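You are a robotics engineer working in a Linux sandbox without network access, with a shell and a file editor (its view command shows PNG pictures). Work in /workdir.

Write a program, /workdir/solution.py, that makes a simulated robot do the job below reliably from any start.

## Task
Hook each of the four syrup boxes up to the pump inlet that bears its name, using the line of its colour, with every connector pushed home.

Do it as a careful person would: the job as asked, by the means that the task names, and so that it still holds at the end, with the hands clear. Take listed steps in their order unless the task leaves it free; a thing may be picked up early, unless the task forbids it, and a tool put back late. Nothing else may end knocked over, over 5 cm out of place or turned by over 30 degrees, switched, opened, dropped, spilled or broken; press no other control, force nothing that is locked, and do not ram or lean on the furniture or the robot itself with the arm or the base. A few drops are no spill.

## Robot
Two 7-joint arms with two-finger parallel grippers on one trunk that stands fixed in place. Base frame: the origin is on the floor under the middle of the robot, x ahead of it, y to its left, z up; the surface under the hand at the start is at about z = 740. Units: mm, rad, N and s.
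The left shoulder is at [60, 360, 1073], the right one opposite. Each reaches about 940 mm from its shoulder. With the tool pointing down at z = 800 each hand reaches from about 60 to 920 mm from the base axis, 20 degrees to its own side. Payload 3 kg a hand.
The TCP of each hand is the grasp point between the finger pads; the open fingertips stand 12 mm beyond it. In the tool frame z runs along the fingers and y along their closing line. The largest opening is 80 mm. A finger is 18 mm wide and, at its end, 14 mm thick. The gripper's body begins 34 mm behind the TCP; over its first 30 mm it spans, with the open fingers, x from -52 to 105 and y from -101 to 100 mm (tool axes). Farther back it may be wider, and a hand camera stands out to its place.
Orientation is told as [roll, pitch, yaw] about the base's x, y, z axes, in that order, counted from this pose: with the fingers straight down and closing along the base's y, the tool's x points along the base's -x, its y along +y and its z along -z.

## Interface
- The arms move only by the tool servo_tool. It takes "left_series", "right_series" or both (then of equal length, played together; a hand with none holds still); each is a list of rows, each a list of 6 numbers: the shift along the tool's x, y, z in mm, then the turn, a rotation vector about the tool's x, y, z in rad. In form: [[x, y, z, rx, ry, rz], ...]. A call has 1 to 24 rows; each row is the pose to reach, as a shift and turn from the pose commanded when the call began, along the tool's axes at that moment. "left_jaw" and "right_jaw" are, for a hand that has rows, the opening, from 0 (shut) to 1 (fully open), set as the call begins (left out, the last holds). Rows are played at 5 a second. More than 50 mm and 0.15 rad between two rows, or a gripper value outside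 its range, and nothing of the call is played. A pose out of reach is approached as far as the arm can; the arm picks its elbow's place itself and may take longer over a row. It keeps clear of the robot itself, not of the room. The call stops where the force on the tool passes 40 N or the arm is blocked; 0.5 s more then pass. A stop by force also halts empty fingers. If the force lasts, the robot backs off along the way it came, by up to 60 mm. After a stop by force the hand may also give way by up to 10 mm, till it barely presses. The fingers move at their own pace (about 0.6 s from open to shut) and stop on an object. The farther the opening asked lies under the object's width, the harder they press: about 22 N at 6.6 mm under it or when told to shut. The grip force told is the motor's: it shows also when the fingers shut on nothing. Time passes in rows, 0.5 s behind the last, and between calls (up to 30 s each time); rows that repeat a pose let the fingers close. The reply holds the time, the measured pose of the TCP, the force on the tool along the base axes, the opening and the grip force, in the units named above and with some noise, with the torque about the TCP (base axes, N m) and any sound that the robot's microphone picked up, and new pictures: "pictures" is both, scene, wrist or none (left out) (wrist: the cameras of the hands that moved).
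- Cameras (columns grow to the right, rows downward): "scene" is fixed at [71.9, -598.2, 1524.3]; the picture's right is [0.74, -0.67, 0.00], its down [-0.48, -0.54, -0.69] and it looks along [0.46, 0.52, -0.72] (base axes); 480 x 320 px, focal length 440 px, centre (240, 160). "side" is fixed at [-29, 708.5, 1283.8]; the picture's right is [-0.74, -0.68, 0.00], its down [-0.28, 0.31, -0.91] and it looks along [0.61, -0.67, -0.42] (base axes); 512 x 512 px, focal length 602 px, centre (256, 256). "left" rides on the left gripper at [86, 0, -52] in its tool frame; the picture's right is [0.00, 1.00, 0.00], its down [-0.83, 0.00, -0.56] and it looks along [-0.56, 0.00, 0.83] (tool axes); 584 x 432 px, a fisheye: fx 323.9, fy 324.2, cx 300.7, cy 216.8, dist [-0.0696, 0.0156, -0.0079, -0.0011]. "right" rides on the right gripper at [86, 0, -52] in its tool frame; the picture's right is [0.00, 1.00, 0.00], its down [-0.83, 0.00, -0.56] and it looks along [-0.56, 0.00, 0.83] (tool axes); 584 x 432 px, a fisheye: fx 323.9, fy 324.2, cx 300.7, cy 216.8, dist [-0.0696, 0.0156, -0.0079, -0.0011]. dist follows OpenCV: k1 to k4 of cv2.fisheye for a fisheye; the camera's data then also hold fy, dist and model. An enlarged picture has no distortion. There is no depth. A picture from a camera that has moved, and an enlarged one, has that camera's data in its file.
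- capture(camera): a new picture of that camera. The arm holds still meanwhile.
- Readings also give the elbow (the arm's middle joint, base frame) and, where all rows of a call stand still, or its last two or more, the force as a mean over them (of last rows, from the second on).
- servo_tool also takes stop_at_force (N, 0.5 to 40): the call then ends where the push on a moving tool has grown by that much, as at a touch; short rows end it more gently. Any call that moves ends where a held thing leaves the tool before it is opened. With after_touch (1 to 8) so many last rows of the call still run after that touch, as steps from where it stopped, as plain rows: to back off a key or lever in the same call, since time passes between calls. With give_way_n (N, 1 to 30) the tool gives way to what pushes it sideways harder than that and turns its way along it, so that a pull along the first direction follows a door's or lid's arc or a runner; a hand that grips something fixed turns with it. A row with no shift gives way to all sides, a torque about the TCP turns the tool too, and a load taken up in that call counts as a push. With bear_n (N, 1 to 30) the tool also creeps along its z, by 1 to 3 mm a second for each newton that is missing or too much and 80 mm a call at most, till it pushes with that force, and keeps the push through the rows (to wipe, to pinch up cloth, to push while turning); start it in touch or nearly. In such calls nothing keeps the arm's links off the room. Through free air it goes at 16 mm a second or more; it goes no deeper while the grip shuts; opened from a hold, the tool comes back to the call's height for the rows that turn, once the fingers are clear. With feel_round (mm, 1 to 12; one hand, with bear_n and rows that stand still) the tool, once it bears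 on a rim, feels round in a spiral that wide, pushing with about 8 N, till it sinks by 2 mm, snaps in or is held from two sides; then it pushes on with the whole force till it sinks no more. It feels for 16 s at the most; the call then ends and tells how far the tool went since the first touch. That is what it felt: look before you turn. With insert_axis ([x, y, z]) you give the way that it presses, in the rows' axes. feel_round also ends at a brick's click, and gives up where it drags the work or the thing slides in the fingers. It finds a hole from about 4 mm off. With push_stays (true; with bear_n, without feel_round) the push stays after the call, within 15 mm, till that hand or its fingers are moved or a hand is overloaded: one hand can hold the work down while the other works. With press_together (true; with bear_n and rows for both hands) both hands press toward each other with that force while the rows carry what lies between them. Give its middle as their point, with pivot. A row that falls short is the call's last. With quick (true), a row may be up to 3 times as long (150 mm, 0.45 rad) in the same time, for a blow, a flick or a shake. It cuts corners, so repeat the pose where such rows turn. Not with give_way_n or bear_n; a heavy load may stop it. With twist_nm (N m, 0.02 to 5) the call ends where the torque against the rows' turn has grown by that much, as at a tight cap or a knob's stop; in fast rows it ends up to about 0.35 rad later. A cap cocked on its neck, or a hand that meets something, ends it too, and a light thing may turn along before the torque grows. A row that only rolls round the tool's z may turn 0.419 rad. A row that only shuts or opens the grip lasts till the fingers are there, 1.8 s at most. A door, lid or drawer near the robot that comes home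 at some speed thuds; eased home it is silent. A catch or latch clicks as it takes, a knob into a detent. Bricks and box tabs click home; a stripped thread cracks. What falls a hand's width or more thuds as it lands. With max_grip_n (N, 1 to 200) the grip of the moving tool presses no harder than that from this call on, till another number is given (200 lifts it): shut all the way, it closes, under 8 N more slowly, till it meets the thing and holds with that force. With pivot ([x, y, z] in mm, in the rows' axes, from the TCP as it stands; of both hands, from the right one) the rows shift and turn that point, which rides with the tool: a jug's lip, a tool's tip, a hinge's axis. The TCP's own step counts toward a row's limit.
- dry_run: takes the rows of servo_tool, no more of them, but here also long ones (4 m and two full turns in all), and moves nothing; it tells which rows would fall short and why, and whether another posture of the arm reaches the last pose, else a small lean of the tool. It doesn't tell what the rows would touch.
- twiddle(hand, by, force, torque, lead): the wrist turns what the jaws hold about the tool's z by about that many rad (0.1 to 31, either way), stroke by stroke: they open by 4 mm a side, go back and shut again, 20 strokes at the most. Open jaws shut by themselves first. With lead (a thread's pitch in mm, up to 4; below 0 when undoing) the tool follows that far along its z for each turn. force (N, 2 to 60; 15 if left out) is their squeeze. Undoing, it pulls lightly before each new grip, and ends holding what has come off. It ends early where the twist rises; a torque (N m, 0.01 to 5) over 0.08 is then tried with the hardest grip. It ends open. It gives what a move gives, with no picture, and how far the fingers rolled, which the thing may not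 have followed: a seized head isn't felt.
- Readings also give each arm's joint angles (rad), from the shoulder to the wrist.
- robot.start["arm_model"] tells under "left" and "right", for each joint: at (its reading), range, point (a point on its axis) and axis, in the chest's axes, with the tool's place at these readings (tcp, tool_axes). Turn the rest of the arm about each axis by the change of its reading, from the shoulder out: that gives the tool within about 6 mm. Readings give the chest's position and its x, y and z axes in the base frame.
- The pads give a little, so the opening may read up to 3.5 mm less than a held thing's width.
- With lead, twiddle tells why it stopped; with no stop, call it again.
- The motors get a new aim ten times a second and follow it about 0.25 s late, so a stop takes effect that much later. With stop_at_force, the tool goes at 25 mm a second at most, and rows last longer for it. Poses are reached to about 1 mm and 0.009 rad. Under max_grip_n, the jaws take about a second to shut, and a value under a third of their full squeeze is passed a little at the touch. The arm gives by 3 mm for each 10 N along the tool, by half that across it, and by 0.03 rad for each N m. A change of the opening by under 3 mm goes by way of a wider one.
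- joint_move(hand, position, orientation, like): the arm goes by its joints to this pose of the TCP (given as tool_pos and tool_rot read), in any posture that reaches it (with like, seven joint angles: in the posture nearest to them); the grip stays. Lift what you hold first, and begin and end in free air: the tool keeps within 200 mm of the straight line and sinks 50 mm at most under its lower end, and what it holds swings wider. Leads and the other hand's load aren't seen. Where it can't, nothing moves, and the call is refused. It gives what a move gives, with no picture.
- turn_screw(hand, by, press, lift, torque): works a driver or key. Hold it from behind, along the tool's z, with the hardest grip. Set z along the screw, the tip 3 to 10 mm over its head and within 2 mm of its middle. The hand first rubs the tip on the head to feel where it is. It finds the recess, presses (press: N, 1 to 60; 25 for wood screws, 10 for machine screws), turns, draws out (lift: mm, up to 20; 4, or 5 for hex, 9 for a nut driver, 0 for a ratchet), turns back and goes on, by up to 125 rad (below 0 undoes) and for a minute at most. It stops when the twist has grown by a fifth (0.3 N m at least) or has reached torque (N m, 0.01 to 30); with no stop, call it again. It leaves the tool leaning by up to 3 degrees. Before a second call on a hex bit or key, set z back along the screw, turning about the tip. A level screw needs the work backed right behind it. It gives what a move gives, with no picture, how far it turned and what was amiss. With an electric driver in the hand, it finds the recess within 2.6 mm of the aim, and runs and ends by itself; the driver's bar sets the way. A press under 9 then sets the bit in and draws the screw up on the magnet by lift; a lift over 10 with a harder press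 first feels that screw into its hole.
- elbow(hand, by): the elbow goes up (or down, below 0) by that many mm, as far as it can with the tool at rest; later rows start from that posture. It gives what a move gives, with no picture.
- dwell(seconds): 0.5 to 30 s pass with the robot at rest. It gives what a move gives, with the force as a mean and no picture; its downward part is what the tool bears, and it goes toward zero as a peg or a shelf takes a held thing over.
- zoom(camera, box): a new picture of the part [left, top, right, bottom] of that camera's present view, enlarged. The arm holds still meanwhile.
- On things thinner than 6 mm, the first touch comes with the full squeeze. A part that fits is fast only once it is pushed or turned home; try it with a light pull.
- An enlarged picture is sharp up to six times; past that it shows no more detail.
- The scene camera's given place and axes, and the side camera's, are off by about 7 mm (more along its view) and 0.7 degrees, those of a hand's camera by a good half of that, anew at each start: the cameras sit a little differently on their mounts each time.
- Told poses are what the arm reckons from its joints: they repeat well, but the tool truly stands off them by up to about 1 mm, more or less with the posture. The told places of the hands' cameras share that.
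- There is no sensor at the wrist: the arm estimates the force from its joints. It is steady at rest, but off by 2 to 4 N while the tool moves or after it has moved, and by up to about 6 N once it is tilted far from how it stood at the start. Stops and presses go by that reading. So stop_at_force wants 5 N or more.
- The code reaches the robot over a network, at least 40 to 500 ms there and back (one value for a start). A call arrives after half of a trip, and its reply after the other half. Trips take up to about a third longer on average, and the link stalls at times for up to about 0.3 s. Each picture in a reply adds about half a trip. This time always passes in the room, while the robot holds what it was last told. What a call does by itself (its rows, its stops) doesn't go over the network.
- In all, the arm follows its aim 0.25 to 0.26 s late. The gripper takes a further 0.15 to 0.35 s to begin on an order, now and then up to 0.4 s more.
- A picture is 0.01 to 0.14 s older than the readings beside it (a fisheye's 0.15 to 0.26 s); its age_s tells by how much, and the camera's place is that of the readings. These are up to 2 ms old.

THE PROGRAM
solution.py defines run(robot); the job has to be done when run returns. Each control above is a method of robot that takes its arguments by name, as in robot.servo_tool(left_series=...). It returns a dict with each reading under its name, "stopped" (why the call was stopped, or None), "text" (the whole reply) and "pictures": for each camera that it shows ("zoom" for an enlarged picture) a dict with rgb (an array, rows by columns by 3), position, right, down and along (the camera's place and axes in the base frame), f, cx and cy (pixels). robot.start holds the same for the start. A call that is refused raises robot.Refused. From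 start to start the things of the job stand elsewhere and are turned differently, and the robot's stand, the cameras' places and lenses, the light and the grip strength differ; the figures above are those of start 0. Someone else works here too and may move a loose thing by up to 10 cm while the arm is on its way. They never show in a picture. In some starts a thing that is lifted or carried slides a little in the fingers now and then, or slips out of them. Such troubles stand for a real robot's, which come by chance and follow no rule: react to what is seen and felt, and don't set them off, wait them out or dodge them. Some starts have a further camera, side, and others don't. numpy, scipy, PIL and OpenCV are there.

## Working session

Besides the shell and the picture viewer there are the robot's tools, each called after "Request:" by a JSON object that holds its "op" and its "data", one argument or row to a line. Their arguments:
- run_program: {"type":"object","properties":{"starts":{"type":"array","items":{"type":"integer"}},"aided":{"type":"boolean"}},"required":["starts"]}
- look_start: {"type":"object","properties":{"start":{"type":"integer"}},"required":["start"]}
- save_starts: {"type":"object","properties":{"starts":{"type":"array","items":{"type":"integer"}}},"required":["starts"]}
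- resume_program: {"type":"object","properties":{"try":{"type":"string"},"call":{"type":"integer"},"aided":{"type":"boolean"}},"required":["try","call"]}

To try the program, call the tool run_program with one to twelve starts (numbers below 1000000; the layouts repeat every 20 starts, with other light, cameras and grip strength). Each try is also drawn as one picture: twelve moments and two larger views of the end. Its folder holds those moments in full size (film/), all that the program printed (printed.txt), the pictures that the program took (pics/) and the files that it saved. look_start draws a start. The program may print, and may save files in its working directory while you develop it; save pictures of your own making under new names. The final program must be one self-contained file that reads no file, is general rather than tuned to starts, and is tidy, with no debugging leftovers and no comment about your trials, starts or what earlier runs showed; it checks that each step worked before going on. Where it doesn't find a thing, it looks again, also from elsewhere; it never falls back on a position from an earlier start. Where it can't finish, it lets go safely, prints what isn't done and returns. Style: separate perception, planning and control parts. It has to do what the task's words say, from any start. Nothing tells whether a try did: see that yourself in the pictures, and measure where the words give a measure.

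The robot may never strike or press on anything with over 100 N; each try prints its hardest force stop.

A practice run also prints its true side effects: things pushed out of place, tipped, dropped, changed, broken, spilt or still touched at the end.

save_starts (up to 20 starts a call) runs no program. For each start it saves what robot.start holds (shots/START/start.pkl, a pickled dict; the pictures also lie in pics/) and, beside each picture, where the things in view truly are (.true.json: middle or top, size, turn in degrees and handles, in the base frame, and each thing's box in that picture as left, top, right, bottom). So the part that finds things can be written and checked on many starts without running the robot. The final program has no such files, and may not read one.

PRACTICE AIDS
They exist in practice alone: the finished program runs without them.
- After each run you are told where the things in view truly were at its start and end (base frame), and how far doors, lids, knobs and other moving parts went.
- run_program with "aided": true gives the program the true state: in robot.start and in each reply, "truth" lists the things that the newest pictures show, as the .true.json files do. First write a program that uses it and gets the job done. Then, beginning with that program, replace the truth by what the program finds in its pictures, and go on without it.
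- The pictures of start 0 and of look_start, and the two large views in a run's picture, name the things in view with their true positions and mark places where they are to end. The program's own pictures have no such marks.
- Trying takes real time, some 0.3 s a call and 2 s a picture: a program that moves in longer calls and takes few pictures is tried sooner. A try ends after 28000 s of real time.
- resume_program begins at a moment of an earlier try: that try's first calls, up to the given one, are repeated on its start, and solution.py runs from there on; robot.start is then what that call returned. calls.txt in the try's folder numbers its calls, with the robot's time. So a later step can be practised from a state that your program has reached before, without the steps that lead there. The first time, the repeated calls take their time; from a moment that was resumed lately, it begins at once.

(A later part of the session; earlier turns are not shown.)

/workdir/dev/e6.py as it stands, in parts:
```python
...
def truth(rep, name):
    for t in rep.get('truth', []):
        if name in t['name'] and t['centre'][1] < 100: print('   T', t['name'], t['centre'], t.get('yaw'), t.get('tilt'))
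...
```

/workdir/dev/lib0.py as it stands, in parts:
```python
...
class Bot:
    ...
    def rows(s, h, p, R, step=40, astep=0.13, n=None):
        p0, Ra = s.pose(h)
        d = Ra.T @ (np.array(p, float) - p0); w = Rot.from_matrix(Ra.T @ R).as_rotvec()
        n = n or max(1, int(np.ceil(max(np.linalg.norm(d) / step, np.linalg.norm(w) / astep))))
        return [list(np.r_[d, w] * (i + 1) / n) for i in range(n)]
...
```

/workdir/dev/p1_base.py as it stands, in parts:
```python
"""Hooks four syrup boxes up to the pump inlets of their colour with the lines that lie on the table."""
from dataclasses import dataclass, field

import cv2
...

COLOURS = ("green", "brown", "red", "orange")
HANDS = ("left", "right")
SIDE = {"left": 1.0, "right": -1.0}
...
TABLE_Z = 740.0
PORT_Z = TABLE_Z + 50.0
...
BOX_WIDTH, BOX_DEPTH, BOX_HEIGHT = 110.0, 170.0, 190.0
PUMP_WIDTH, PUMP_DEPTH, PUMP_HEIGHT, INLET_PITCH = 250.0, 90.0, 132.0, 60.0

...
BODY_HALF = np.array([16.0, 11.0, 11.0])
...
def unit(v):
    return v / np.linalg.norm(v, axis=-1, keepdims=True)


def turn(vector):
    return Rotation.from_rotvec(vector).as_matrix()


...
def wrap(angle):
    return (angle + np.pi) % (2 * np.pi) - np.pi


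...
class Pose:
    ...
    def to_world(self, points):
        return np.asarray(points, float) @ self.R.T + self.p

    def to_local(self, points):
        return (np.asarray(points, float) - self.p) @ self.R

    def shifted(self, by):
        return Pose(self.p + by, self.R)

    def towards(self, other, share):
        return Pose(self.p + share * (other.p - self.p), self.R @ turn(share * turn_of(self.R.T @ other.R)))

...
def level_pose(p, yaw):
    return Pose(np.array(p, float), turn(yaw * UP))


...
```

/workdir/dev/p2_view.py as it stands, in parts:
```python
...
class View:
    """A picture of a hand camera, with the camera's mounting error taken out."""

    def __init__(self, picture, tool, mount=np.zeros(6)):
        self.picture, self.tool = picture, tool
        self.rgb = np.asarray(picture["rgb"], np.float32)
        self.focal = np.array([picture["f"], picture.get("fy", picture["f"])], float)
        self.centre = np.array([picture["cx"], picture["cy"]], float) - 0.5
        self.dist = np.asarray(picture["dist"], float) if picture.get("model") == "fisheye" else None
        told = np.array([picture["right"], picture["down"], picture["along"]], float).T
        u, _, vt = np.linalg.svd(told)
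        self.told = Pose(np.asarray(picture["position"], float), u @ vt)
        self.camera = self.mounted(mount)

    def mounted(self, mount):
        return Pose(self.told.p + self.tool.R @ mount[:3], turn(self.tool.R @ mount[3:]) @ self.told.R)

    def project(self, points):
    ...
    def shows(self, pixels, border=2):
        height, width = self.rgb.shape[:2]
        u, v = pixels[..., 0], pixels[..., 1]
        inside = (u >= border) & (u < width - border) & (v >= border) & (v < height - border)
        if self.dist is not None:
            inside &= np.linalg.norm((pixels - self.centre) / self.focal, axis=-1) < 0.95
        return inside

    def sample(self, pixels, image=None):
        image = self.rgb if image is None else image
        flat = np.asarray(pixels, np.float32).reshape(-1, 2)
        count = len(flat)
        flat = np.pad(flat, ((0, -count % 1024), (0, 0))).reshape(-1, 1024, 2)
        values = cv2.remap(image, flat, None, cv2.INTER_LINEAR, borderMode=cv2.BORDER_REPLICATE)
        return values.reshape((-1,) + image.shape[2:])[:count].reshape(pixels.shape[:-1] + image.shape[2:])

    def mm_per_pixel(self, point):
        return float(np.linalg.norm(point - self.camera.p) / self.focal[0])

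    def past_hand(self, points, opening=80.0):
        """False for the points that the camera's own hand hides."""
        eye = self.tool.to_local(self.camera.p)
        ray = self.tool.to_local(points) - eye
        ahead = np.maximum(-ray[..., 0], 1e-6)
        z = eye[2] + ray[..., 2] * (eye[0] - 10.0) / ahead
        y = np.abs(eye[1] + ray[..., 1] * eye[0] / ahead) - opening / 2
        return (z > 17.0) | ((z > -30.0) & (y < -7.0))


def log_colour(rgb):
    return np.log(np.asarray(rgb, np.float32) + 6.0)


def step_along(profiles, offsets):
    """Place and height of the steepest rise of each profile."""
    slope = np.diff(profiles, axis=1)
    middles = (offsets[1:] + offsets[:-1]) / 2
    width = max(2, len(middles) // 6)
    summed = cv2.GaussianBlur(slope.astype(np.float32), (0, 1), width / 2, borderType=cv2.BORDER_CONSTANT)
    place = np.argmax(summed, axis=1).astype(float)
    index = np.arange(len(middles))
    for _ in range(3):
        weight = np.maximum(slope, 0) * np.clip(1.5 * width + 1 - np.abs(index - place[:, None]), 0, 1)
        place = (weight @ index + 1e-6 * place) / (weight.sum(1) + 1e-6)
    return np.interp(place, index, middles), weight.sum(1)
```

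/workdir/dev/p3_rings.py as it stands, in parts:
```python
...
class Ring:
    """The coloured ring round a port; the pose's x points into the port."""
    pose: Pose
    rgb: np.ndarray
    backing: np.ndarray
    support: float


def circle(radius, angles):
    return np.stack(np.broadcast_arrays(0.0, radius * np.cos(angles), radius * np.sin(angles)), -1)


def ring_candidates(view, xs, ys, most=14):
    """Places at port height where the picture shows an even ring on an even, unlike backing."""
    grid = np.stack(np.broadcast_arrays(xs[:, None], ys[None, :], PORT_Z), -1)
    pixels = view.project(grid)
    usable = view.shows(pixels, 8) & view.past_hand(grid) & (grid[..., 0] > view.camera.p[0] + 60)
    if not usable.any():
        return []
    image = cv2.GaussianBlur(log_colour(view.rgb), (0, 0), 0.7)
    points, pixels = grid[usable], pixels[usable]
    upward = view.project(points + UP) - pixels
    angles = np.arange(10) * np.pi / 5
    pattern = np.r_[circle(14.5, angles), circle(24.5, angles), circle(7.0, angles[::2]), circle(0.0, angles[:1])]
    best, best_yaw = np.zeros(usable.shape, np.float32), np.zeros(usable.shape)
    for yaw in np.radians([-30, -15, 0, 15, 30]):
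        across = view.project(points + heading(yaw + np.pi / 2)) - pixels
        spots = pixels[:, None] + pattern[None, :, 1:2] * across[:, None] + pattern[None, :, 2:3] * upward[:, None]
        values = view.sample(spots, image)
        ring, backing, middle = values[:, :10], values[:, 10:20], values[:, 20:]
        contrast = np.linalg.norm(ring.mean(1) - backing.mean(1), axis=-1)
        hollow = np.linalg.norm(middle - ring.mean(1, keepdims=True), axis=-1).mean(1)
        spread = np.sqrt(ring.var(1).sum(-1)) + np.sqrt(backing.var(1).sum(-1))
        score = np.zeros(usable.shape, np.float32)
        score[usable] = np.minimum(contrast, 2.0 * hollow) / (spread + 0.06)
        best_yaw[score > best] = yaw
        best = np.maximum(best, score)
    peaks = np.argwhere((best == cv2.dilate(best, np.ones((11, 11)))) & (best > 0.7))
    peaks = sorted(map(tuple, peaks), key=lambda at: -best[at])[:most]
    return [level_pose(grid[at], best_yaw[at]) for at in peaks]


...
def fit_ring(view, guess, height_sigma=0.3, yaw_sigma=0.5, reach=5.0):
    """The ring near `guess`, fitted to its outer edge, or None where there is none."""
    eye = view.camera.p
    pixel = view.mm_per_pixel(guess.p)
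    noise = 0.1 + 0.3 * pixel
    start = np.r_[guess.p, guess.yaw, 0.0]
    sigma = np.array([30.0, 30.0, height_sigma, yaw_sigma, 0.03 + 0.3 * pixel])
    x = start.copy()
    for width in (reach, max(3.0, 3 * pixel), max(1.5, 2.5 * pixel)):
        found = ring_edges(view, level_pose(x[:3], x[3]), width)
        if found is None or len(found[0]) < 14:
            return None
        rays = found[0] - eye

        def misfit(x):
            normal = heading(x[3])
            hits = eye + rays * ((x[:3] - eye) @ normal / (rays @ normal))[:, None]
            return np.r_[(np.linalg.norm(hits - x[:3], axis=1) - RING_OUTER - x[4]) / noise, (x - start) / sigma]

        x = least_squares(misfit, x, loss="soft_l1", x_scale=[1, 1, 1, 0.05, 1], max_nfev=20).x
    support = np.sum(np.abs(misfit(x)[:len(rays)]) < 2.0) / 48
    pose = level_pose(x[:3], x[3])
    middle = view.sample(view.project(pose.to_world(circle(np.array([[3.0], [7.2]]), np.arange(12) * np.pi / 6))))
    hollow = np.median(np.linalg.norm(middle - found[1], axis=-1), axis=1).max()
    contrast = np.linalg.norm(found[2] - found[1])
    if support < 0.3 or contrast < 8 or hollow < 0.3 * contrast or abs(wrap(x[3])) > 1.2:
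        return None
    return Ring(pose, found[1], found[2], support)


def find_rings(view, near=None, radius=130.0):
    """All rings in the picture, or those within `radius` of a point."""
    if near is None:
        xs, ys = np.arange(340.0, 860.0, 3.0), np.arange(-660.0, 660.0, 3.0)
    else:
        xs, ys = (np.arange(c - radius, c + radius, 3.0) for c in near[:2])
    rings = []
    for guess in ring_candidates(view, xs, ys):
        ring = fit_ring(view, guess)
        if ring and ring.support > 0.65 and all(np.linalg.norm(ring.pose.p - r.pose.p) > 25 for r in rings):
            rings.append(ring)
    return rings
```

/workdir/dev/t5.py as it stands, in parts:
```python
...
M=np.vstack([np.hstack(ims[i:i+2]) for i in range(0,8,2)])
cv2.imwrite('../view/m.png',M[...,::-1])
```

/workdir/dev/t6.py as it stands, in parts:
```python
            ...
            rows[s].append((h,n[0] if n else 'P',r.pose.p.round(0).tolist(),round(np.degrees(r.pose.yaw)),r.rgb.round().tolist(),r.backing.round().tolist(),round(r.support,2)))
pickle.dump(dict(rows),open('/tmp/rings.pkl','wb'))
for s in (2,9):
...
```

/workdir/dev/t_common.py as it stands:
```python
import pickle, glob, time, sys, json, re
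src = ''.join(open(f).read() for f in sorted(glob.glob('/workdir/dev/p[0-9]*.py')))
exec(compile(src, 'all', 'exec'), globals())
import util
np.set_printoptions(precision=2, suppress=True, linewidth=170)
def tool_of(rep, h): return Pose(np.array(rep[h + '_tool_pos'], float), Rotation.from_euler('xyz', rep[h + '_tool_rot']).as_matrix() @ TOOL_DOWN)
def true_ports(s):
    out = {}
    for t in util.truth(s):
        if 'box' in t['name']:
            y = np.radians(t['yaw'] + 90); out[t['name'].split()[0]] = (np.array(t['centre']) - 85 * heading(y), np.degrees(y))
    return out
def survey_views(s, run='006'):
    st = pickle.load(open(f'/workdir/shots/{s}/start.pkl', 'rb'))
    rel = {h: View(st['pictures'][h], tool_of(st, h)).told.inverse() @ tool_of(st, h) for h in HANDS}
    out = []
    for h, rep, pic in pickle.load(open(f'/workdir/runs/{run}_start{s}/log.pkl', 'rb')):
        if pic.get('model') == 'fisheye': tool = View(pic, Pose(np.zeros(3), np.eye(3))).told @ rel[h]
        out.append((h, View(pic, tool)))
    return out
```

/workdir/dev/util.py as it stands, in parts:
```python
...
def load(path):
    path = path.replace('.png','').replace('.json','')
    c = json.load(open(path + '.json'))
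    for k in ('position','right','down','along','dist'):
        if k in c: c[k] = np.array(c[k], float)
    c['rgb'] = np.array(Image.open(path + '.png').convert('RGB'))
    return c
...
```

```bash
cd /workdir/dev && cat > t7.py <<'E'
from t_common import *
R=pickle.load(open('/tmp/rings.pkl','rb'))
im=np.full((620,1100,3),255,np.uint8)
col={'green':(0,160,0),'lime':(0,160,0),'brown':(90,50,20),'tea':(90,50,20),'red':(255,0,0),'cola':(255,0,0),'orange':(255,150,0),'P':(0,0,255)}
def feat(d):
    hue=np.degrees(np.arctan2(d[1]-d[2],d[0]-d[1])); return hue,(d.max()-d.min())/max(-d.min(),.15)
def pt(q): return (int(250+q[0]*4),int(600-min(q[1],1.45)*400))
bk=[]
for s in R:
    V=survey_views(s,'009'); T=util.truth(s); x0=true_ports(s)['lime'][0][0]; W={}
    for h,v in V[:2]:
        g=np.stack(np.broadcast_arrays(np.arange(x0-260,x0-60,10)[:,None],np.arange(-400,400,10)[None],740.),-1).reshape(-1,3)
        px=v.project(g); W[h]=np.median(v.sample(px[v.shows(px)]),0)
        for t in T:
            if 'conn' in t['name']:
                a=np.radians(t['yaw']+90); P=level_pose(t['centre'],a)
                p=P.to_world(np.stack(np.broadcast_arrays(np.arange(-12,12,2)[:,None],np.arange(-7,8,2)[None],4.),-1).reshape(-1,3)); px=v.project(p)
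                if v.shows(px,4).all() and abs(p[0,1]-v.camera.p[1])<450:
                    loc=v.sample(v.project(P.to_world(circle(45,np.arange(40)*.157)[:,[1,2,0]])))
                    d=np.median(log_colour(v.sample(px))-log_colour(np.median(loc,0)),0)
                    cv2.circle(im,pt(feat(d)),3,col[t['name'].split()[0]],-1)
    for h,n,p,yaw,rgb,back,sup in R[s]:
        cv2.circle(im,pt(feat(log_colour(rgb)-log_colour(W[h]))),4,col[n],1)
        d=log_colour(back)-log_colour(W[h]); bk.append((n=='P',d[0]-d[2]))
for i in range(-30,200,30): cv2.line(im,pt((i,0)),pt((i,2)),(200,200,200)); cv2.putText(im,str(i),pt((i,0)),0,.4,(0,0,0))
for i in np.arange(0,1.5,.2): cv2.line(im,pt((-60,i)),pt((200,i)),(200,200,200)); cv2.putText(im,'%.1f'%i,pt((-60,i)),0,.4,(0,0,0))
cv2.imwrite('../view/m.png',im[...,::-1])
bk=np.array(bk)
for k in (0,1): print(k,np.percentile(bk[bk[:,0]==k,1],[0,1,5,50,95,99,100]))
E
python3 t7.py
```

```text
0 [0.58 0.58 0.66 0.77 0.87 0.91 0.93]
1 [-0.05 -0.04 -0.03  0.    0.08  0.49  1.14]
```

View /workdir/view/m.png

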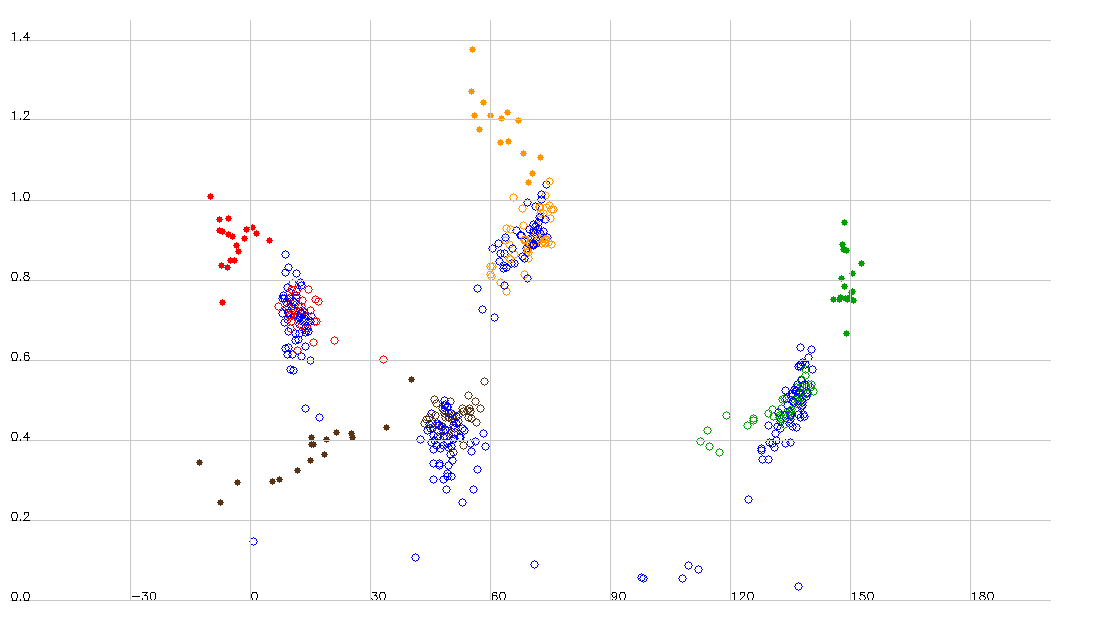

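```bash
cd /workdir/dev && python3 - <<'E'
import re
s=open('p1_base.py').read()
s=s.replace('''from dataclasses import dataclass, field
''','''from collections import Counter, namedtuple
from dataclasses import dataclass
from itertools import product
''')
s=s.replace('''COLOURS = ("green", "brown", "red", "orange")
''','''SYRUPS = {"green": "lime", "brown": "tea", "red": "cola", "orange": "orange"}
COLOURS = tuple(SYRUPS)
Port = namedtuple("Port", "kind colour")
PORTS = [Port(kind, colour) for kind in ("pump", "box") for colour in COLOURS]
''')
s=s.replace("PUMP_WIDTH, PUMP_DEPTH, PUMP_HEIGHT, INLET_PITCH = 250.0, 90.0, 132.0, 60.0","PUMP_WIDTH, PUMP_DEPTH, PUMP_HEIGHT = 250.0, 120.0, 132.0")
s=s.replace('''    def towards(''','''    def along(self, distance):
        return self.shifted(distance * self.R[:, 0])

    def towards(''')
s+='''

def grid_of(*axes):
    return np.stack(np.meshgrid(*axes, indexing="ij"), -1)


def seat(port_pose):
    """The pose of a connector that is home in a port."""
    return port_pose.along(-BODY_HALF[0])
'''
open('p1_base.py','w').write(s)
s=open('p2_view.py').read()
s=s.replace('''def step_along(''','''def hue_purity_depth(rgb, white):
    """Hue in degrees, purity and depth of colours, taken against the colour of the table."""
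    tint = log_colour(rgb) - log_colour(white)
    depth = -tint.min(-1)
    hue = np.degrees(np.arctan2(tint[..., 1] - tint[..., 2], tint[..., 0] - tint[..., 1]))
    return hue, np.ptp(tint, axis=-1) / np.maximum(depth, 0.15), depth


def step_along(''')
s=s.replace('''    def __init__(self, picture, tool, mount=np.zeros(6)):
        self.picture, self.tool = picture, tool
''','''    def __init__(self, picture, tool, mount=np.zeros(6), white=None):
        self.picture, self.tool, self.white = picture, tool, white
''')
open('p2_view.py','w').write(s)
s=open('p3_rings.py').read()
s=s.replace('''    backing: np.ndarray
    support: float
''','''    backing: np.ndarray
    support: float
    hollow: bool

    def port(self, white):
        """The port that has such a ring: boxes are of brown card, the pump is grey."""
        hue, purity, _ = hue_purity_depth(self.rgb, white)
        if purity < 0.2:
            return None
        colour = "green" if hue > 100 else "red" if hue < 30 else "orange" if purity > 0.63 else "brown"
        tint = log_colour(self.backing) - log_colour(white)
        return Port("box" if tint[0] - tint[2] > 0.35 else "pump", colour)
''')
s=s.replace('''contrast < 8 or hollow < 0.3 * contrast or abs(wrap(x[3])) > 1.2:
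        return None
    return Ring(pose, found[1], found[2], support)''','''contrast < 8 or abs(wrap(x[3])) > 1.2:
        return None
    return Ring(pose, found[1], found[2], support, hollow > 0.3 * contrast)''')
s=s.replace('''        if ring and ring.support > 0.65 and all(np.linalg.norm(ring.pose.p - r.pose.p) > 25 for r in rings):
            rings.append(ring)''','''        if ring and ring.hollow and ring.support > 0.65:
            if all(np.linalg.norm(ring.pose.p - other.pose.p) > 25 for other in rings):
                rings.append(ring)''')
s=s.replace("grid = np.stack(np.broadcast_arrays(xs[:, None], ys[None, :], PORT_Z), -1)","grid = grid_of(xs, ys, PORT_Z)[:, :, 0]")
s+='''

Sighting = namedtuple("Sighting", "view port pose")


def sight_ports(view, near=None):
    named = [(ring.port(view.white), ring.pose) for ring in find_rings(view, near)]
    return [Sighting(view, port, pose) for port, pose in named if port]


def agreeing(sightings, port, within=20.0):
    """The largest group of sightings that have the port in one place; the latest such group."""
    seen = [s for s in reversed(sightings) if s.port == port]
    groups = [[s for s in seen if np.linalg.norm(s.pose.p - one.pose.p) < within] for one in seen]
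    return max(groups, key=len, default=[])


def fit_mount(sightings):
    """The shift and turn of a camera on its hand with which its sightings of each port meet."""
    groups = [group for group in (agreeing(sightings, port) for port in PORTS) if len(group) > 1]

    def misfit(x):
        places = x[6:].reshape(-1, 3)
        parts = [x[:3] / 4.0, x[3:6] / 0.008, (places[:, 2] - PORT_Z) / 0.5]
        for group, place in zip(groups, places):
            for view, _, pose in group:
                local = view.mounted(x[:6]).to_local(place)
                parts.append((local - unit(view.camera.to_local(pose.p)) * np.linalg.norm(local)) / 0.2)
        return np.concatenate(parts)

    start = np.r_[np.zeros(6), np.ravel([group[0].pose.p for group in groups])]
    scale = np.r_[np.ones(3), np.full(3, 0.003), np.ones(3 * len(groups))]
    return least_squares(misfit, start, loss="soft_l1", x_scale=scale).x[:6]


def median_pose(poses):
    return level_pose(np.median([pose.p for pose in poses], 0), np.median([pose.yaw for pose in poses]))


Block = namedtuple("Block", "name face width depth height")


def blocks_of(ports):
    """The boxes and the pump, from the poses of their ports."""
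    blocks = [Block(port, pose, BOX_WIDTH, BOX_DEPTH, BOX_HEIGHT) for port, pose in ports.items() if port.kind == "box"]
    inlets = [pose for port, pose in ports.items() if port.kind == "pump"]
    middle = level_pose(np.mean([pose.p for pose in inlets], 0), np.median([pose.yaw for pose in inlets]))
    return blocks + [Block("pump", middle, PUMP_WIDTH, PUMP_DEPTH, PUMP_HEIGHT)]


def corners_of(block, margin=0.0):
    half, foot = block.width / 2 + margin, TABLE_Z - block.face.p[2]
    local = product((-margin, block.depth + margin), (-half, half), (foot, foot + block.height + margin))
    return block.face.to_world(list(local))
'''
open('p3_rings.py','w').write(s)
E
cat > t8.py <<'E'
from t_common import *
out={}
for s in (0,1,2,3,5,9,14,17):
    V=survey_views(s,'009'); tp=true_ports(s); W={}; S={h:[] for h in HANDS}
    for h,v in V[:2]:
        px=v.project(grid_of(np.arange(350,460,5),np.arange(-350,350,5),740.).reshape(-1,3)); W[h]=np.median(v.sample(px[v.shows(px)]),0)
    for h,v in V:
        v.white=W[h]; S[h]+=sight_ports(v)
    M={h:fit_mount(S[h]) for h in HANDS}
    fixed=[]
    for h in HANDS:
        for v,port,pose in S[h]:
            v2=View(v.picture,v.tool,M[h],W[h]); r=fit_ring(v2,pose,reach=8)
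            if r: fixed.append(Sighting(v2,port,r.pose))
    ports={p:median_pose([x.pose for x in agreeing(fixed,p)]) for p in PORTS}
    print(s,{h:(M[h][:3].round(1).tolist(),np.degrees(M[h][3:]).round(2).tolist()) for h in HANDS})
    print('   box err',' | '.join('%.1f %.1f %.1f n%d sd%.1f'%(*(ports[Port('box',c)].p-tp[SYRUPS[c]][0])[:2],np.degrees(ports[Port('box',c)].yaw)-tp[SYRUPS[c]][1],len(agreeing(fixed,Port('box',c))),np.std([x.pose.p[1] for x in agreeing(fixed,Port('box',c))])) for c in COLOURS))
    print('   pump',' | '.join('%.1f %.1f %.1f %.1f'%(*ports[Port('pump',c)].p,np.degrees(ports[Port('pump',c)].yaw)) for c in COLOURS))
    out[s]=(M,W,{tuple(p):(q.p,q.yaw) for p,q in ports.items()})
pickle.dump(out,open('cal009.pkl','wb'))
E
time python3 t8.py
```

```text
0 {'left': ([-0.9, 0.1, -0.3], [-0.49, -0.34, 0.18]), 'right': ([1.0, -3.5, -1.8], [-0.2, 0.1, -0.23])}
   box err -1.5 0.9 0.5 n7 sd0.8 | 1.1 -0.3 0.5 n7 sd1.6 | -2.8 1.1 -0.5 n4 sd2.6 | 0.9 0.2 -0.4 n7 sd1.2
   pump 685.2 -105.7 790.0 0.6 | 683.6 -45.1 790.0 0.3 | 683.5 14.5 790.0 -0.1 | 683.3 74.5 790.0 -0.1
1 {'left': ([3.8, -1.1, -2.6], [-0.04, -0.25, -0.06]), 'right': ([-4.3, 1.4, 3.4], [0.28, -0.33, -0.23])}
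   box err -1.2 0.6 0.0 n3 sd0.4 | 0.1 -0.4 -0.1 n4 sd0.7 | -1.9 0.1 -0.6 n2 sd0.5 | 0.6 -0.1 0.1 n5 sd0.3
   pump 535.2 -7.2 790.0 -0.1 | 534.7 52.9 790.0 0.3 | 534.6 113.1 790.0 -0.0 | 534.4 173.4 790.0 0.3
2 {'left': ([4.7, 0.9, -2.4], [-0.27, -0.04, -0.49]), 'right': ([-5.2, 1.6, 4.4], [0.38, 0.11, 0.34])}
   box err -0.9 -1.7 -0.1 n3 sd0.4 | -1.5 0.0 0.1 n4 sd0.4 | -1.7 -0.6 0.1 n1 sd0.0 | -1.1 -0.1 0.2 n6 sd0.6
   pump 584.1 -156.9 790.0 0.0 | 584.0 -97.4 790.0 0.2 | 584.0 -37.6 790.0 0.1 | 584.1 22.3 790.0 -0.2
3 {'left': ([-1.8, -0.7, 4.5], [-0.13, -0.04, 0.52]), 'right': ([-1.6, -3.4, 0.7], [-0.12, -0.08, 0.4])}
   box err -1.0 -0.9 -0.3 n4 sd0.1 | 0.7 1.1 0.1 n5 sd0.8 | -0.1 -2.2 0.0 n3 sd0.2 | -2.0 0.4 0.1 n5 sd0.3
   pump 634.0 -6.5 790.0 0.0 | 634.0 53.5 790.0 0.4 | 633.5 112.4 790.0 0.2 | 633.5 172.2 790.0 -0.4
5 {'left': ([-5.1, -4.8, 5.5], [-0.06, -0.16, 0.2]), 'right': ([0.6, 1.1, -7.9], [-0.03, 0.23, -0.41])}
   box err -1.2 -1.6 0.4 n3 sd2.0 | -0.6 0.8 0.4 n5 sd2.3 | nan nan nan n0 sdnan | -0.4 1.5 -0.8 n6 sd1.5
   pump 634.1 -55.8 790.0 0.2 | 634.2 3.7 790.0 0.3 | 634.1 63.2 790.0 0.2 | 634.1 122.8 790.0 0.2
9 {'left': ([4.6, -1.3, -5.9], [0.07, -0.01, 0.08]), 'right': ([-2.2, -0.1, -2.8], [0.15, -0.1, 0.09])}
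   box err 0.3 -0.4 0.6 n7 sd0.3 | 0.9 -0.7 0.4 n3 sd0.8 | 1.2 -1.3 -0.0 n5 sd0.4 | 0.2 -0.7 0.6 n5 sd0.5
   pump 634.8 -157.1 790.0 -0.3 | 634.4 -97.1 790.0 -0.3 | 634.9 -37.4 790.0 -0.2 | 634.0 23.0 790.0 0.6
14 {'left': ([-3.8, -2.6, 4.5], [0.37, 0.07, 0.06]), 'right': ([4.8, -0.3, -4.8], [-0.08, -0.0, 0.25])}
   box err -1.4 -1.2 0.1 n5 sd1.8 | -0.1 -0.4 -0.0 n5 sd0.4 | nan nan nan n0 sdnan | 0.1 -0.5 0.2 n6 sd0.1
   pump 584.4 -57.2 790.0 0.1 | 584.4 2.8 790.0 -0.2 | 585.2 63.4 790.0 -0.1 | 585.4 123.6 790.0 0.3
17 {'left': ([-3.5, -0.0, 8.0], [-0.03, -0.12, 0.06]), 'right': ([-0.1, -1.3, 0.6], [0.18, 0.16, -0.22])}
   box err 1.2 0.4 0.3 n2 sd2.6 | -0.2 1.0 -0.2 n3 sd0.2 | -1.7 -1.3 -0.2 n4 sd0.3 | -1.1 0.9 -0.3 n7 sd0.5
   pump 534.2 -6.8 790.0 0.1 | 534.0 53.1 790.0 0.2 | 533.9 112.1 790.0 0.2 | 533.7 171.9 790.0 0.2
numpy/_core/fromnumeric.py:3860: RuntimeWarning: Mean of empty slice.
  return _methods._mean(a, axis=axis, dtype=dtype,
numpy/_core/_methods.py:144: RuntimeWarning: invalid value encountered in scalar divide
  ret = ret.dtype.type(ret / rcount)
numpy/_core/_methods.py:222: RuntimeWarning: Degrees of freedom <= 0 for slice
  ret = _var(a, axis=axis, dtype=dtype, out=out, ddof=ddof,
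numpy/_core/_methods.py:180: RuntimeWarning: invalid value encountered in divide
  arrmean = um.true_divide(arrmean, div, out=arrmean,
numpy/_core/_methods.py:214: RuntimeWarning: invalid value encountered in scalar divide
  ret = ret.dtype.type(ret / rcount)

real	1m20.534s
user	1m17.422s
sys	0m2.074s
```

```bash
cd /workdir/dev && cat > t9.py <<'E'
from t_common import *
C=pickle.load(open('cal009.pkl','rb')); rows=[]
for s,name in ((5,'cola'),(14,'cola'),(2,'cola'),(17,'lime'),(0,'cola')):
    V=survey_views(s,'009'); tp=true_ports(s); M,W,_=C[s]; row=[]
    P=level_pose([*tp[name][0][:2],790],np.radians(tp[name][1]))
    for h,v in [V[0]]+V[2:5]:
        v=View(v.picture,v.tool,M[h],W[h]); px=v.project(P.p)
        r=fit_ring(v,P); c=ring_candidates(v,np.arange(P.p[0]-40,P.p[0]+40,3.),np.arange(P.p[1]-40,P.p[1]+40,3.))
        print(s,r and ((r.pose.p-P.p).round(1),round(r.support,2),r.hollow,r.rgb,r.backing,r.port(W[h])),[(g.p-P.p).round(0)[:2] for g in c])
        g=grid_of(np.arange(-50,50,.4),np.arange(-50,50,.4))[...,::-1]+px
        im=np.ascontiguousarray(np.clip(v.sample(g)*1.6,0,255).astype(np.uint8))
        for q in (v.project(P.to_world(circle(20,np.arange(24)*np.pi/12)))-px+50)/.4: cv2.circle(im,tuple(int(a) for a in q),1,(0,255,255),-1)
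        row.append(im)
    rows.append(np.hstack(row))
cv2.imwrite('../view/m.png',np.vstack(rows)[...,::-1])
E
python3 t9.py
```

```text
5 (array([-1.2, -1.2, -0. ]), np.float64(0.94), np.True_, array([106.44,  28.69,  16.91], dtype=float32), array([107.91,  74.31,  34.58], dtype=float32), Port(kind='box', colour='red')) [array([-1., -1.])]
5 (array([-1.4, -1. , -0. ]), np.float64(1.0), np.True_, array([110.27,  23.22,  13.59], dtype=float32), array([112.8 ,  78.78,  35.68], dtype=float32), Port(kind='box', colour='red')) [array([ 2., -1.])]
5 (array([-1.1, -0.1, -0. ]), np.float64(1.0), np.True_, array([101.05,  20.64,  11.82], dtype=float32), array([102.21,  70.3 ,  31.3 ], dtype=float32), Port(kind='box', colour='red')) [array([2., 2.])]
5 (array([-1.7, -1.2, -0. ]), np.float64(1.0), np.True_, array([104.31,  22.42,  11.84], dtype=float32), array([107.35,  72.82,  33.24], dtype=float32), Port(kind='box', colour='red')) [array([-1., -1.])]
14 (array([-1.2, -1.9, -0. ]), np.float64(0.79), np.True_, array([93.41, 28.35, 17.56], dtype=float32), array([95.96, 67.92, 32.33], dtype=float32), Port(kind='box', colour='red')) [array([-1., -1.])]
14 (array([-0.5, -1.9, -0. ]), np.float64(1.0), np.True_, array([110.95,  27.83,  18.36], dtype=float32), array([111.  ,  80.04,  38.16], dtype=float32), Port(kind='box', colour='red')) [array([-1., -1.])]
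14 (array([-1.3, -2.3, -0. ]), np.float64(1.0), np.True_, array([106.71,  23.69,  14.69], dtype=float32), array([108.98,  78.95,  38.38], dtype=float32), Port(kind='box', colour='red')) [array([-1., -4.])]
14 (array([-1. , -2.7, -0. ]), np.float64(1.0), np.True_, array([107.53,  24.48,  13.52], dtype=float32), array([113.95,  81.52,  40.09], dtype=float32), Port(kind='box', colour='red')) [array([-1., -4.])]
2 (array([-1.7, -0.5, -0. ]), np.float64(0.75), np.True_, array([102.41,  30.4 ,  17.11], dtype=float32), array([103.85,  66.96,  30.06], dtype=float32), Port(kind='box', colour='red')) [array([-1., -1.])]
2 (array([-1.2, -0.4, -0. ]), np.float64(0.98), np.True_, array([116.59,  27.84,  16.2 ], dtype=float32), array([117.5 ,  78.11,  35.49], dtype=float32), Port(kind='box', colour='red')) [array([-1., -1.])]
2 (array([-1.8, -0.8, -0. ]), np.float64(1.0), np.True_, array([119.73,  27.4 ,  15.31], dtype=float32), array([120.4 ,  80.48,  36.72], dtype=float32), Port(kind='box', colour='red')) [array([-1., -1.])]
2 (array([-1.4, -1.5, -0. ]), np.float64(0.98), np.True_, array([120.99,  30.24,  16.07], dtype=float32), array([124.85,  83.  ,  38.42], dtype=float32), Port(kind='box', colour='red')) [array([-1., -1.])]
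17 (array([-1.3, -1.2,  0. ]), np.float64(0.54), np.True_, array([40.41, 64.71, 25.  ], dtype=float32), array([79.6 , 56.  , 22.77], dtype=float32), Port(kind='box', colour='green')) [array([-1., -1.])]
17 (array([ 0.3, -2.2,  0. ]), np.float64(1.0), np.True_, array([41.89, 83.85, 31.26], dtype=float32), array([108.81,  76.79,  32.12], dtype=float32), Port(kind='box', colour='green')) [array([ 2., -1.])]
17 (array([2.2, 3. , 0. ]), np.float64(1.0), np.True_, array([43.99, 83.64, 31.95], dtype=float32), array([107.89,  77.06,  32.2 ], dtype=float32), Port(kind='box', colour='green')) [array([2., 2.])]
17 (array([1.2, 5.5, 0. ]), np.float64(0.44), np.True_, array([75.99, 96.14, 48.31], dtype=float32), array([108.17,  81.57,  37.23], dtype=float32), Port(kind='box', colour='green')) [array([2., 8.])]
0 (array([-2.6,  1. , -0. ]), np.float64(1.0), np.True_, array([121.68,  36.6 ,  23.31], dtype=float32), array([127.73,  96.88,  49.4 ], dtype=float32), Port(kind='box', colour='red')) [array([-1.,  2.])]
0 (array([-2.2,  1.6, -0. ]), np.float64(1.0), np.True_, array([119.52,  31.53,  20.76], dtype=float32), array([121.9 ,  93.15,  46.97], dtype=float32), Port(kind='box', colour='red')) [array([-1.,  2.])]
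0 (array([-3.4,  0.6, -0. ]), np.float64(1.0), np.True_, array([122.19,  30.54,  19.41], dtype=float32), array([127.5 ,  97.44,  50.05], dtype=float32), Port(kind='box', colour='red')) [array([-1.,  2.])]
0 (array([-3.3, -0.4, -0. ]), np.float64(1.0), np.True_, array([122.43,  35.05,  19.9 ], dtype=float32), array([132.03, 100.  ,  52.23], dtype=float32), Port(kind='box', colour='red')) [array([-1.,  2.])]
```

View /workdir/view/m.png

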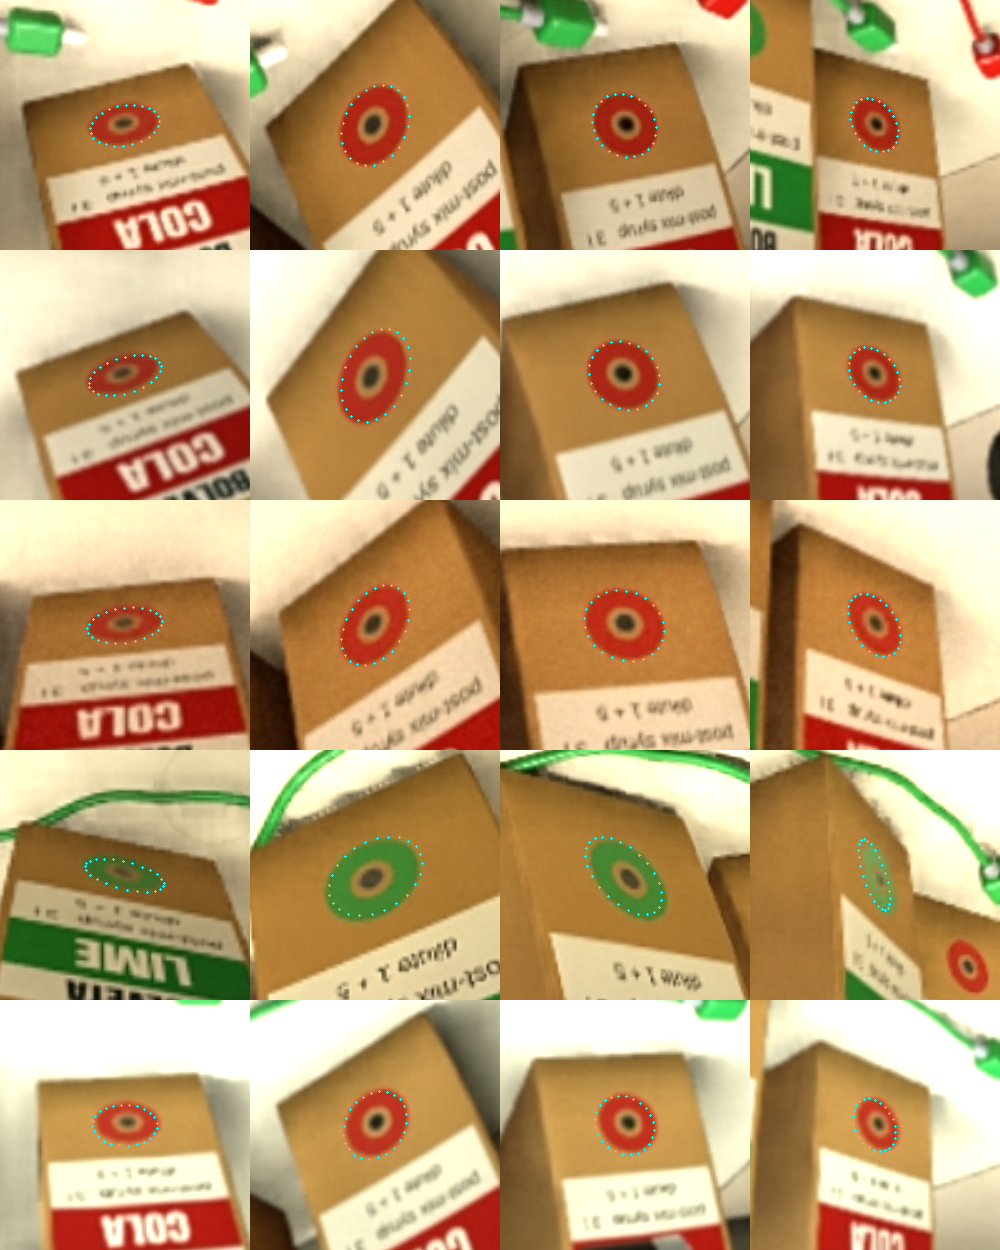

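```bash
cd /workdir/dev && python3 - <<'E'
s=open('p2_view.py').read()
s=s.replace('''    def past_hand(''','''    def at_height(self, points, z):
        """The points at height z on the lines of sight through the given points."""
        rays = points - self.camera.p
        return self.camera.p + rays * ((z - self.camera.p[2]) / rays[..., 2])[..., None]

    def past_hand(''')
open('p2_view.py','w').write(s)
s=open('p3_rings.py').read()
s=s.replace('''def median_pose(''','''def remounted(sighting, mount):
    old = sighting.view
    view = View(old.picture, old.tool, mount, old.white)
    place = view.at_height(view.camera.to_world(old.camera.to_local(sighting.pose.p)), PORT_Z)
    return Sighting(view, sighting.port, Pose(place, sighting.pose.R))


def median_pose(''')
open('p3_rings.py','w').write(s)
E
cat > p4_lines.py <<'E'


# ---- Lines ---------------------------------------------------------------------------

LYING_Z = TABLE_Z + BODY_HALF[2]


@dataclass(eq=False)
class Connector:
    colour: str
    pose: Pose


def line_colours(rgb, white):
    """For each pixel the index of the line's colour that it shows, or -1."""
    hue, purity, depth = hue_purity_depth(rgb, white)
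    warm = (hue > -45) & (hue < 100)
    kinds = {"green": (hue >= 100) & (purity > 0.3), "brown": warm & (purity > 0.16) & (purity <= 0.62),
             "red": (hue > -45) & (hue < 30) & (purity > 0.62), "orange": warm & (hue >= 30) & (purity > 0.62)}
    return np.select([kinds[colour] & (depth > 0.25) for colour in COLOURS], range(len(COLOURS)), -1)


class TopView:
    """The table as a picture shows it, laid out at one pixel a millimetre."""

    def __init__(self, view, xs, ys, blocks):
        self.view = view
        self.points = grid_of(xs, ys, LYING_Z)[:, :, 0]
        self.origin = self.points[0, 0, :2]
        pixels = view.project(self.points)
        hidden = np.zeros(pixels.shape[:2], np.uint8)
        for block in blocks:
            shadow = self.cells(view.at_height(corners_of(block, 3.0), LYING_Z))
            cv2.fillConvexPoly(hidden, cv2.convexHull(shadow[:, ::-1].astype(np.int32)), 1)
        self.seen = view.shows(pixels) & view.past_hand(self.points) & (hidden == 0)
        rgb = cv2.GaussianBlur(view.sample(pixels), (0, 0), 0.7)
        coarse = np.where(self.seen[..., None], rgb, view.white)[::4, ::4].astype(np.uint8)
        ground = cv2.resize(cv2.medianBlur(coarse, 17), rgb.shape[1::-1])
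        _, purity, depth = hue_purity_depth(ground, view.white)
        plain = (depth < 0.6) & (purity * np.maximum(depth, 0.15) < 0.2)
        self.table = cv2.erode(plain.astype(np.uint8), np.ones((9, 9))).astype(bool)
        self.colours = np.where(self.seen & self.table, line_colours(rgb, ground), -1)

    def cells(self, points):
        return np.rint(points[..., :2] - self.origin).astype(int)

    def read(self, image, points):
        cells = np.clip(self.cells(points), 0, np.array(image.shape) - 1)
        return image[cells[..., 0], cells[..., 1]]

    def tube_points(self, colour):
        mask = (self.colours == COLOURS.index(colour)).astype(np.uint8)
        return self.points[cv2.morphologyEx(mask, cv2.MORPH_OPEN, np.ones((4, 4))) > 0]

    def connectors(self, colour):
        """Rough poses of the things of this colour that are as broad as a connector's body."""
        mask = (self.colours == COLOURS.index(colour)).astype(np.float32)
        filled = cv2.GaussianBlur(mask, (0, 0), 7.0)
        peaks = np.argwhere((filled == cv2.dilate(filled, np.ones((31, 31)))) & (filled > 0.62))
        body = grid_of(np.arange(-14.0, 15, 4), np.arange(-9.0, 10, 3), 0.0).reshape(-1, 3)
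        flank = grid_of(np.arange(-12.0, 13, 4), [-17.0, 17.0], 0.0).reshape(-1, 3)
        tail = grid_of(np.arange(-46.0, -32, 2), [-1.0, 1.0], 0.0).reshape(-1, 3)
        collar = grid_of([-25.0, -23.0], [-2.0, 2.0], 0.0).reshape(-1, 3)
        found = []
        for peak in peaks:
            poses = [level_pose(self.points[tuple(peak)], yaw) for yaw in np.radians(np.arange(0, 360, 3))]
            shares = [[self.read(mask, pose.to_world(part)).mean() for part in (body, flank, tail, collar)]
                      for pose in poses]
            scores = np.array(shares) @ [1.5, -1.0, 1.0, -0.5]
            scores += (np.roll(scores, 1) + np.roll(scores, -1)) / 2
            found.append(Connector(colour, poses[int(np.argmax(scores))]))
        return found


def outline_of(view, pose):
    """Points of the body's sharp core whose rounding makes its outline, and their outward ways in the picture."""
    core = np.array(list(product((-1, 1), repeat=3))) * (BODY_HALF - BODY_ROUNDING)
    pixels = view.project(pose.to_world(core))
    hull = cv2.convexHull(pixels.astype(np.float32), returnPoints=False)[:, 0]
    scale = view.mm_per_pixel(pose.p)
    points, normals = [], []
    for i, j in zip(hull, np.roll(hull, -1)):
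        edge = pixels[j] - pixels[i]
        normal = unit(np.array([edge[1], -edge[0]]))
        normal *= np.sign(normal @ (pixels[i] - pixels.mean(0)))
        for share in np.linspace(0.0, 1.0, 2 + int(np.linalg.norm(edge) * scale / 1.2)):
            points.append(core[i] + share * (core[j] - core[i]))
            normals.append(normal)
    points, normals = np.array(points), np.array(normals)
    rim = outline_pixels(view, pose, points, normals)
    keep = view.shows(rim, 6)
    for start, end, radius in ((BODY_HALF[0], SPIGOT_END, SPIGOT_RADIUS), (-BODY_HALF[0], COLLAR_END - 12, COLLAR_RADIUS)):
        axis = view.project(pose.to_world(np.outer(np.linspace(start, end, 12), [1, 0, 0])))
        keep &= np.linalg.norm(rim[:, None] - axis, axis=-1).min(1) * scale > radius + 1.0
    return points[keep], normals[keep]


def outline_pixels(view, pose, points, normals, swell=0.0):
    world = pose.to_world(points)
    radius = (BODY_ROUNDING + swell) * view.focal[0] / view.camera.to_local(world)[:, 2:]
    return view.project(world) + normals * radius


def fit_connector(views, guess):
    """The connector near `guess`, fitted to its body's outline in enlarged pictures, or None."""
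    def posed(x):
        return Pose(x[:3], turn(x[3] * UP) @ turn([0.0, x[4], 0.0]) @ turn([x[5], 0.0, 0.0]))

    def misfit(x):
        parts = [np.sum((outline_pixels(view, posed(x), points, normals, x[6]) - edge) * normals, 1) * scale / 0.25
                 for view, points, normals, edge, scale in matches]
        return np.concatenate(parts + [(x - start) / sigma])

    start = np.r_[guess.pose.p[:2], LYING_Z, guess.pose.yaw, 0.0, 0.0, 0.0]
    sigma = np.array([20.0, 20.0, 0.7, 0.5, 0.02, 0.03, 0.03])
    x = np.r_[guess.pose.p, start[3:]]
    for reach in (7.0, 4.0, 2.5, 1.5):
        matches, tried = [], 0
        for view in views:
            points, normals = outline_of(view, posed(x))
            if len(points) < 20:
                return None
            scale = view.mm_per_pixel(x[:3])
            offsets = np.linspace(-reach, reach, 25) / scale
            rim = outline_pixels(view, posed(x), points, normals)
            rgb = view.sample(rim[:, None] + offsets[:, None] * normals[:, None])
            place, height = step_along(np.sqrt((rgb / view.white).min(-1) + 0.02), offsets)
            good = height > 0.06
            matches.append((view, points[good], normals[good], (rim + place[:, None] * normals)[good], scale))
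            tried += len(points)
        x = least_squares(misfit, x, loss="cauchy", f_scale=reach, x_scale=[1, 1, 1, 0.05, 0.05, 0.05, 1], max_nfev=25).x
    support = np.sum(np.abs(misfit(x)[:-len(x)]) < 2.5) / tried
    inside = posed(x).to_world(grid_of(np.arange(-11.0, 12, 2), np.arange(-7.0, 8, 2), 5.0))
    coloured = np.mean([line_colours(view.sample(view.project(inside)), view.white) == COLOURS.index(guess.colour)
                        for view in views])
    return Connector(guess.colour, posed(x)) if support > 0.55 and coloured > 0.4 else None
E
cat > t10.py <<'E'
from t_common import *
C=pickle.load(open('cal009.pkl','rb')); ims=[]
PAL=np.array([[0,200,0],[110,50,10],[255,0,0],[255,170,0],[235,235,235]],np.uint8)
for s in (0,1,2,3,5,9,14,17):
    V=survey_views(s,'009'); M,W,P=C[s]; tp=true_ports(s); T=[t for t in util.truth(s) if 'conn' in t['name']]
    ports={Port(*k):level_pose(*v) for k,v in P.items()}
    for c in COLOURS: ports[Port('box',c)]=level_pose([*tp[SYRUPS[c]][0][:2],790],np.radians(tp[SYRUPS[c]][1]))
    B=blocks_of(ports); fx=B[-1].face.p[0]; row=[]; errs=[]
    for h,v in V[:2]:
        v=View(v.picture,v.tool,M[h],W[h]); t0=time.time()
        ys=np.arange(0,700.) if h=='left' else np.arange(-700,0.)
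        tv=TopView(v,np.arange(fx-400,fx+60),ys,B)
        im=PAL[tv.colours].copy(); im[~tv.table]=(150,150,190); im[~tv.seen]=0
        for c in COLOURS:
            for k in tv.connectors(c):
                a,b=tv.cells(k.pose.p),tv.cells(k.pose.along(45).p); cv2.line(im,tuple(map(int,a[::-1])),tuple(map(int,b[::-1])),(0,0,255),2)
                t=min(T,key=lambda t:np.linalg.norm(t['centre']-k.pose.p))
                errs.append('%s%s %.0f/%.0f'%(c[0],'' if c in t['name'] else '!',np.linalg.norm((t['centre']-k.pose.p)[:2]),np.degrees(wrap(k.pose.yaw-np.radians(t['yaw']+90)))))
        row.append(im[::-1,::-1])
    print(s,len(errs),' '.join(errs),'%.1fs'%(time.time()-t0))
    ims.append(cv2.resize(np.hstack(row),None,fx=.57,fy=.57,interpolation=cv2.INTER_AREA))
cv2.imwrite('../view/m.png',np.vstack([np.hstack(ims[i:i+2]) for i in range(0,8,2)])[...,::-1])
E
python3 t10.py
```

```text
0 9 g 1/0 b 2/-1 r 1/-1 o 4/2 g 4/3 b! 58/12 b 2/2 r 3/-2 o 3/0 0.3s
1 7 g 1/0 b 2/1 r 2/0 g 3/0 b 0/1 r 0/0 o 2/-4 0.3s
2 10 g 3/-3 b! 259/19 b 4/0 r 4/0 o 2/1 g 0/0 b! 336/-168 b 1/1 r 1/0 o 2/-2 0.3s
3 8 g 2/-3 b 2/0 r 0/0 o 2/1 g 2/0 b 1/-1 r 3/3 o 1/-2 0.6s
5 8 g 2/-1 b 3/-1 r 1/-2 o 2/1 g 1/-0 b 1/1 r 3/0 o 2/1 0.3s
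9 8 g 5/-2 b 3/0 r 2/2 o 3/-1 g 1/-1 b 1/0 r 2/1 o 2/2 0.3s
14 9 g 1/1 b! 131/9 b 2/1 r 2/3 o 3/3 g 2/4 b 0/-0 r 4/-0 o 0/-0 0.3s
17 6 g 1/0 b 2/-2 r 3/2 g 3/0 r 2/-1 o 4/-3 0.3s
```

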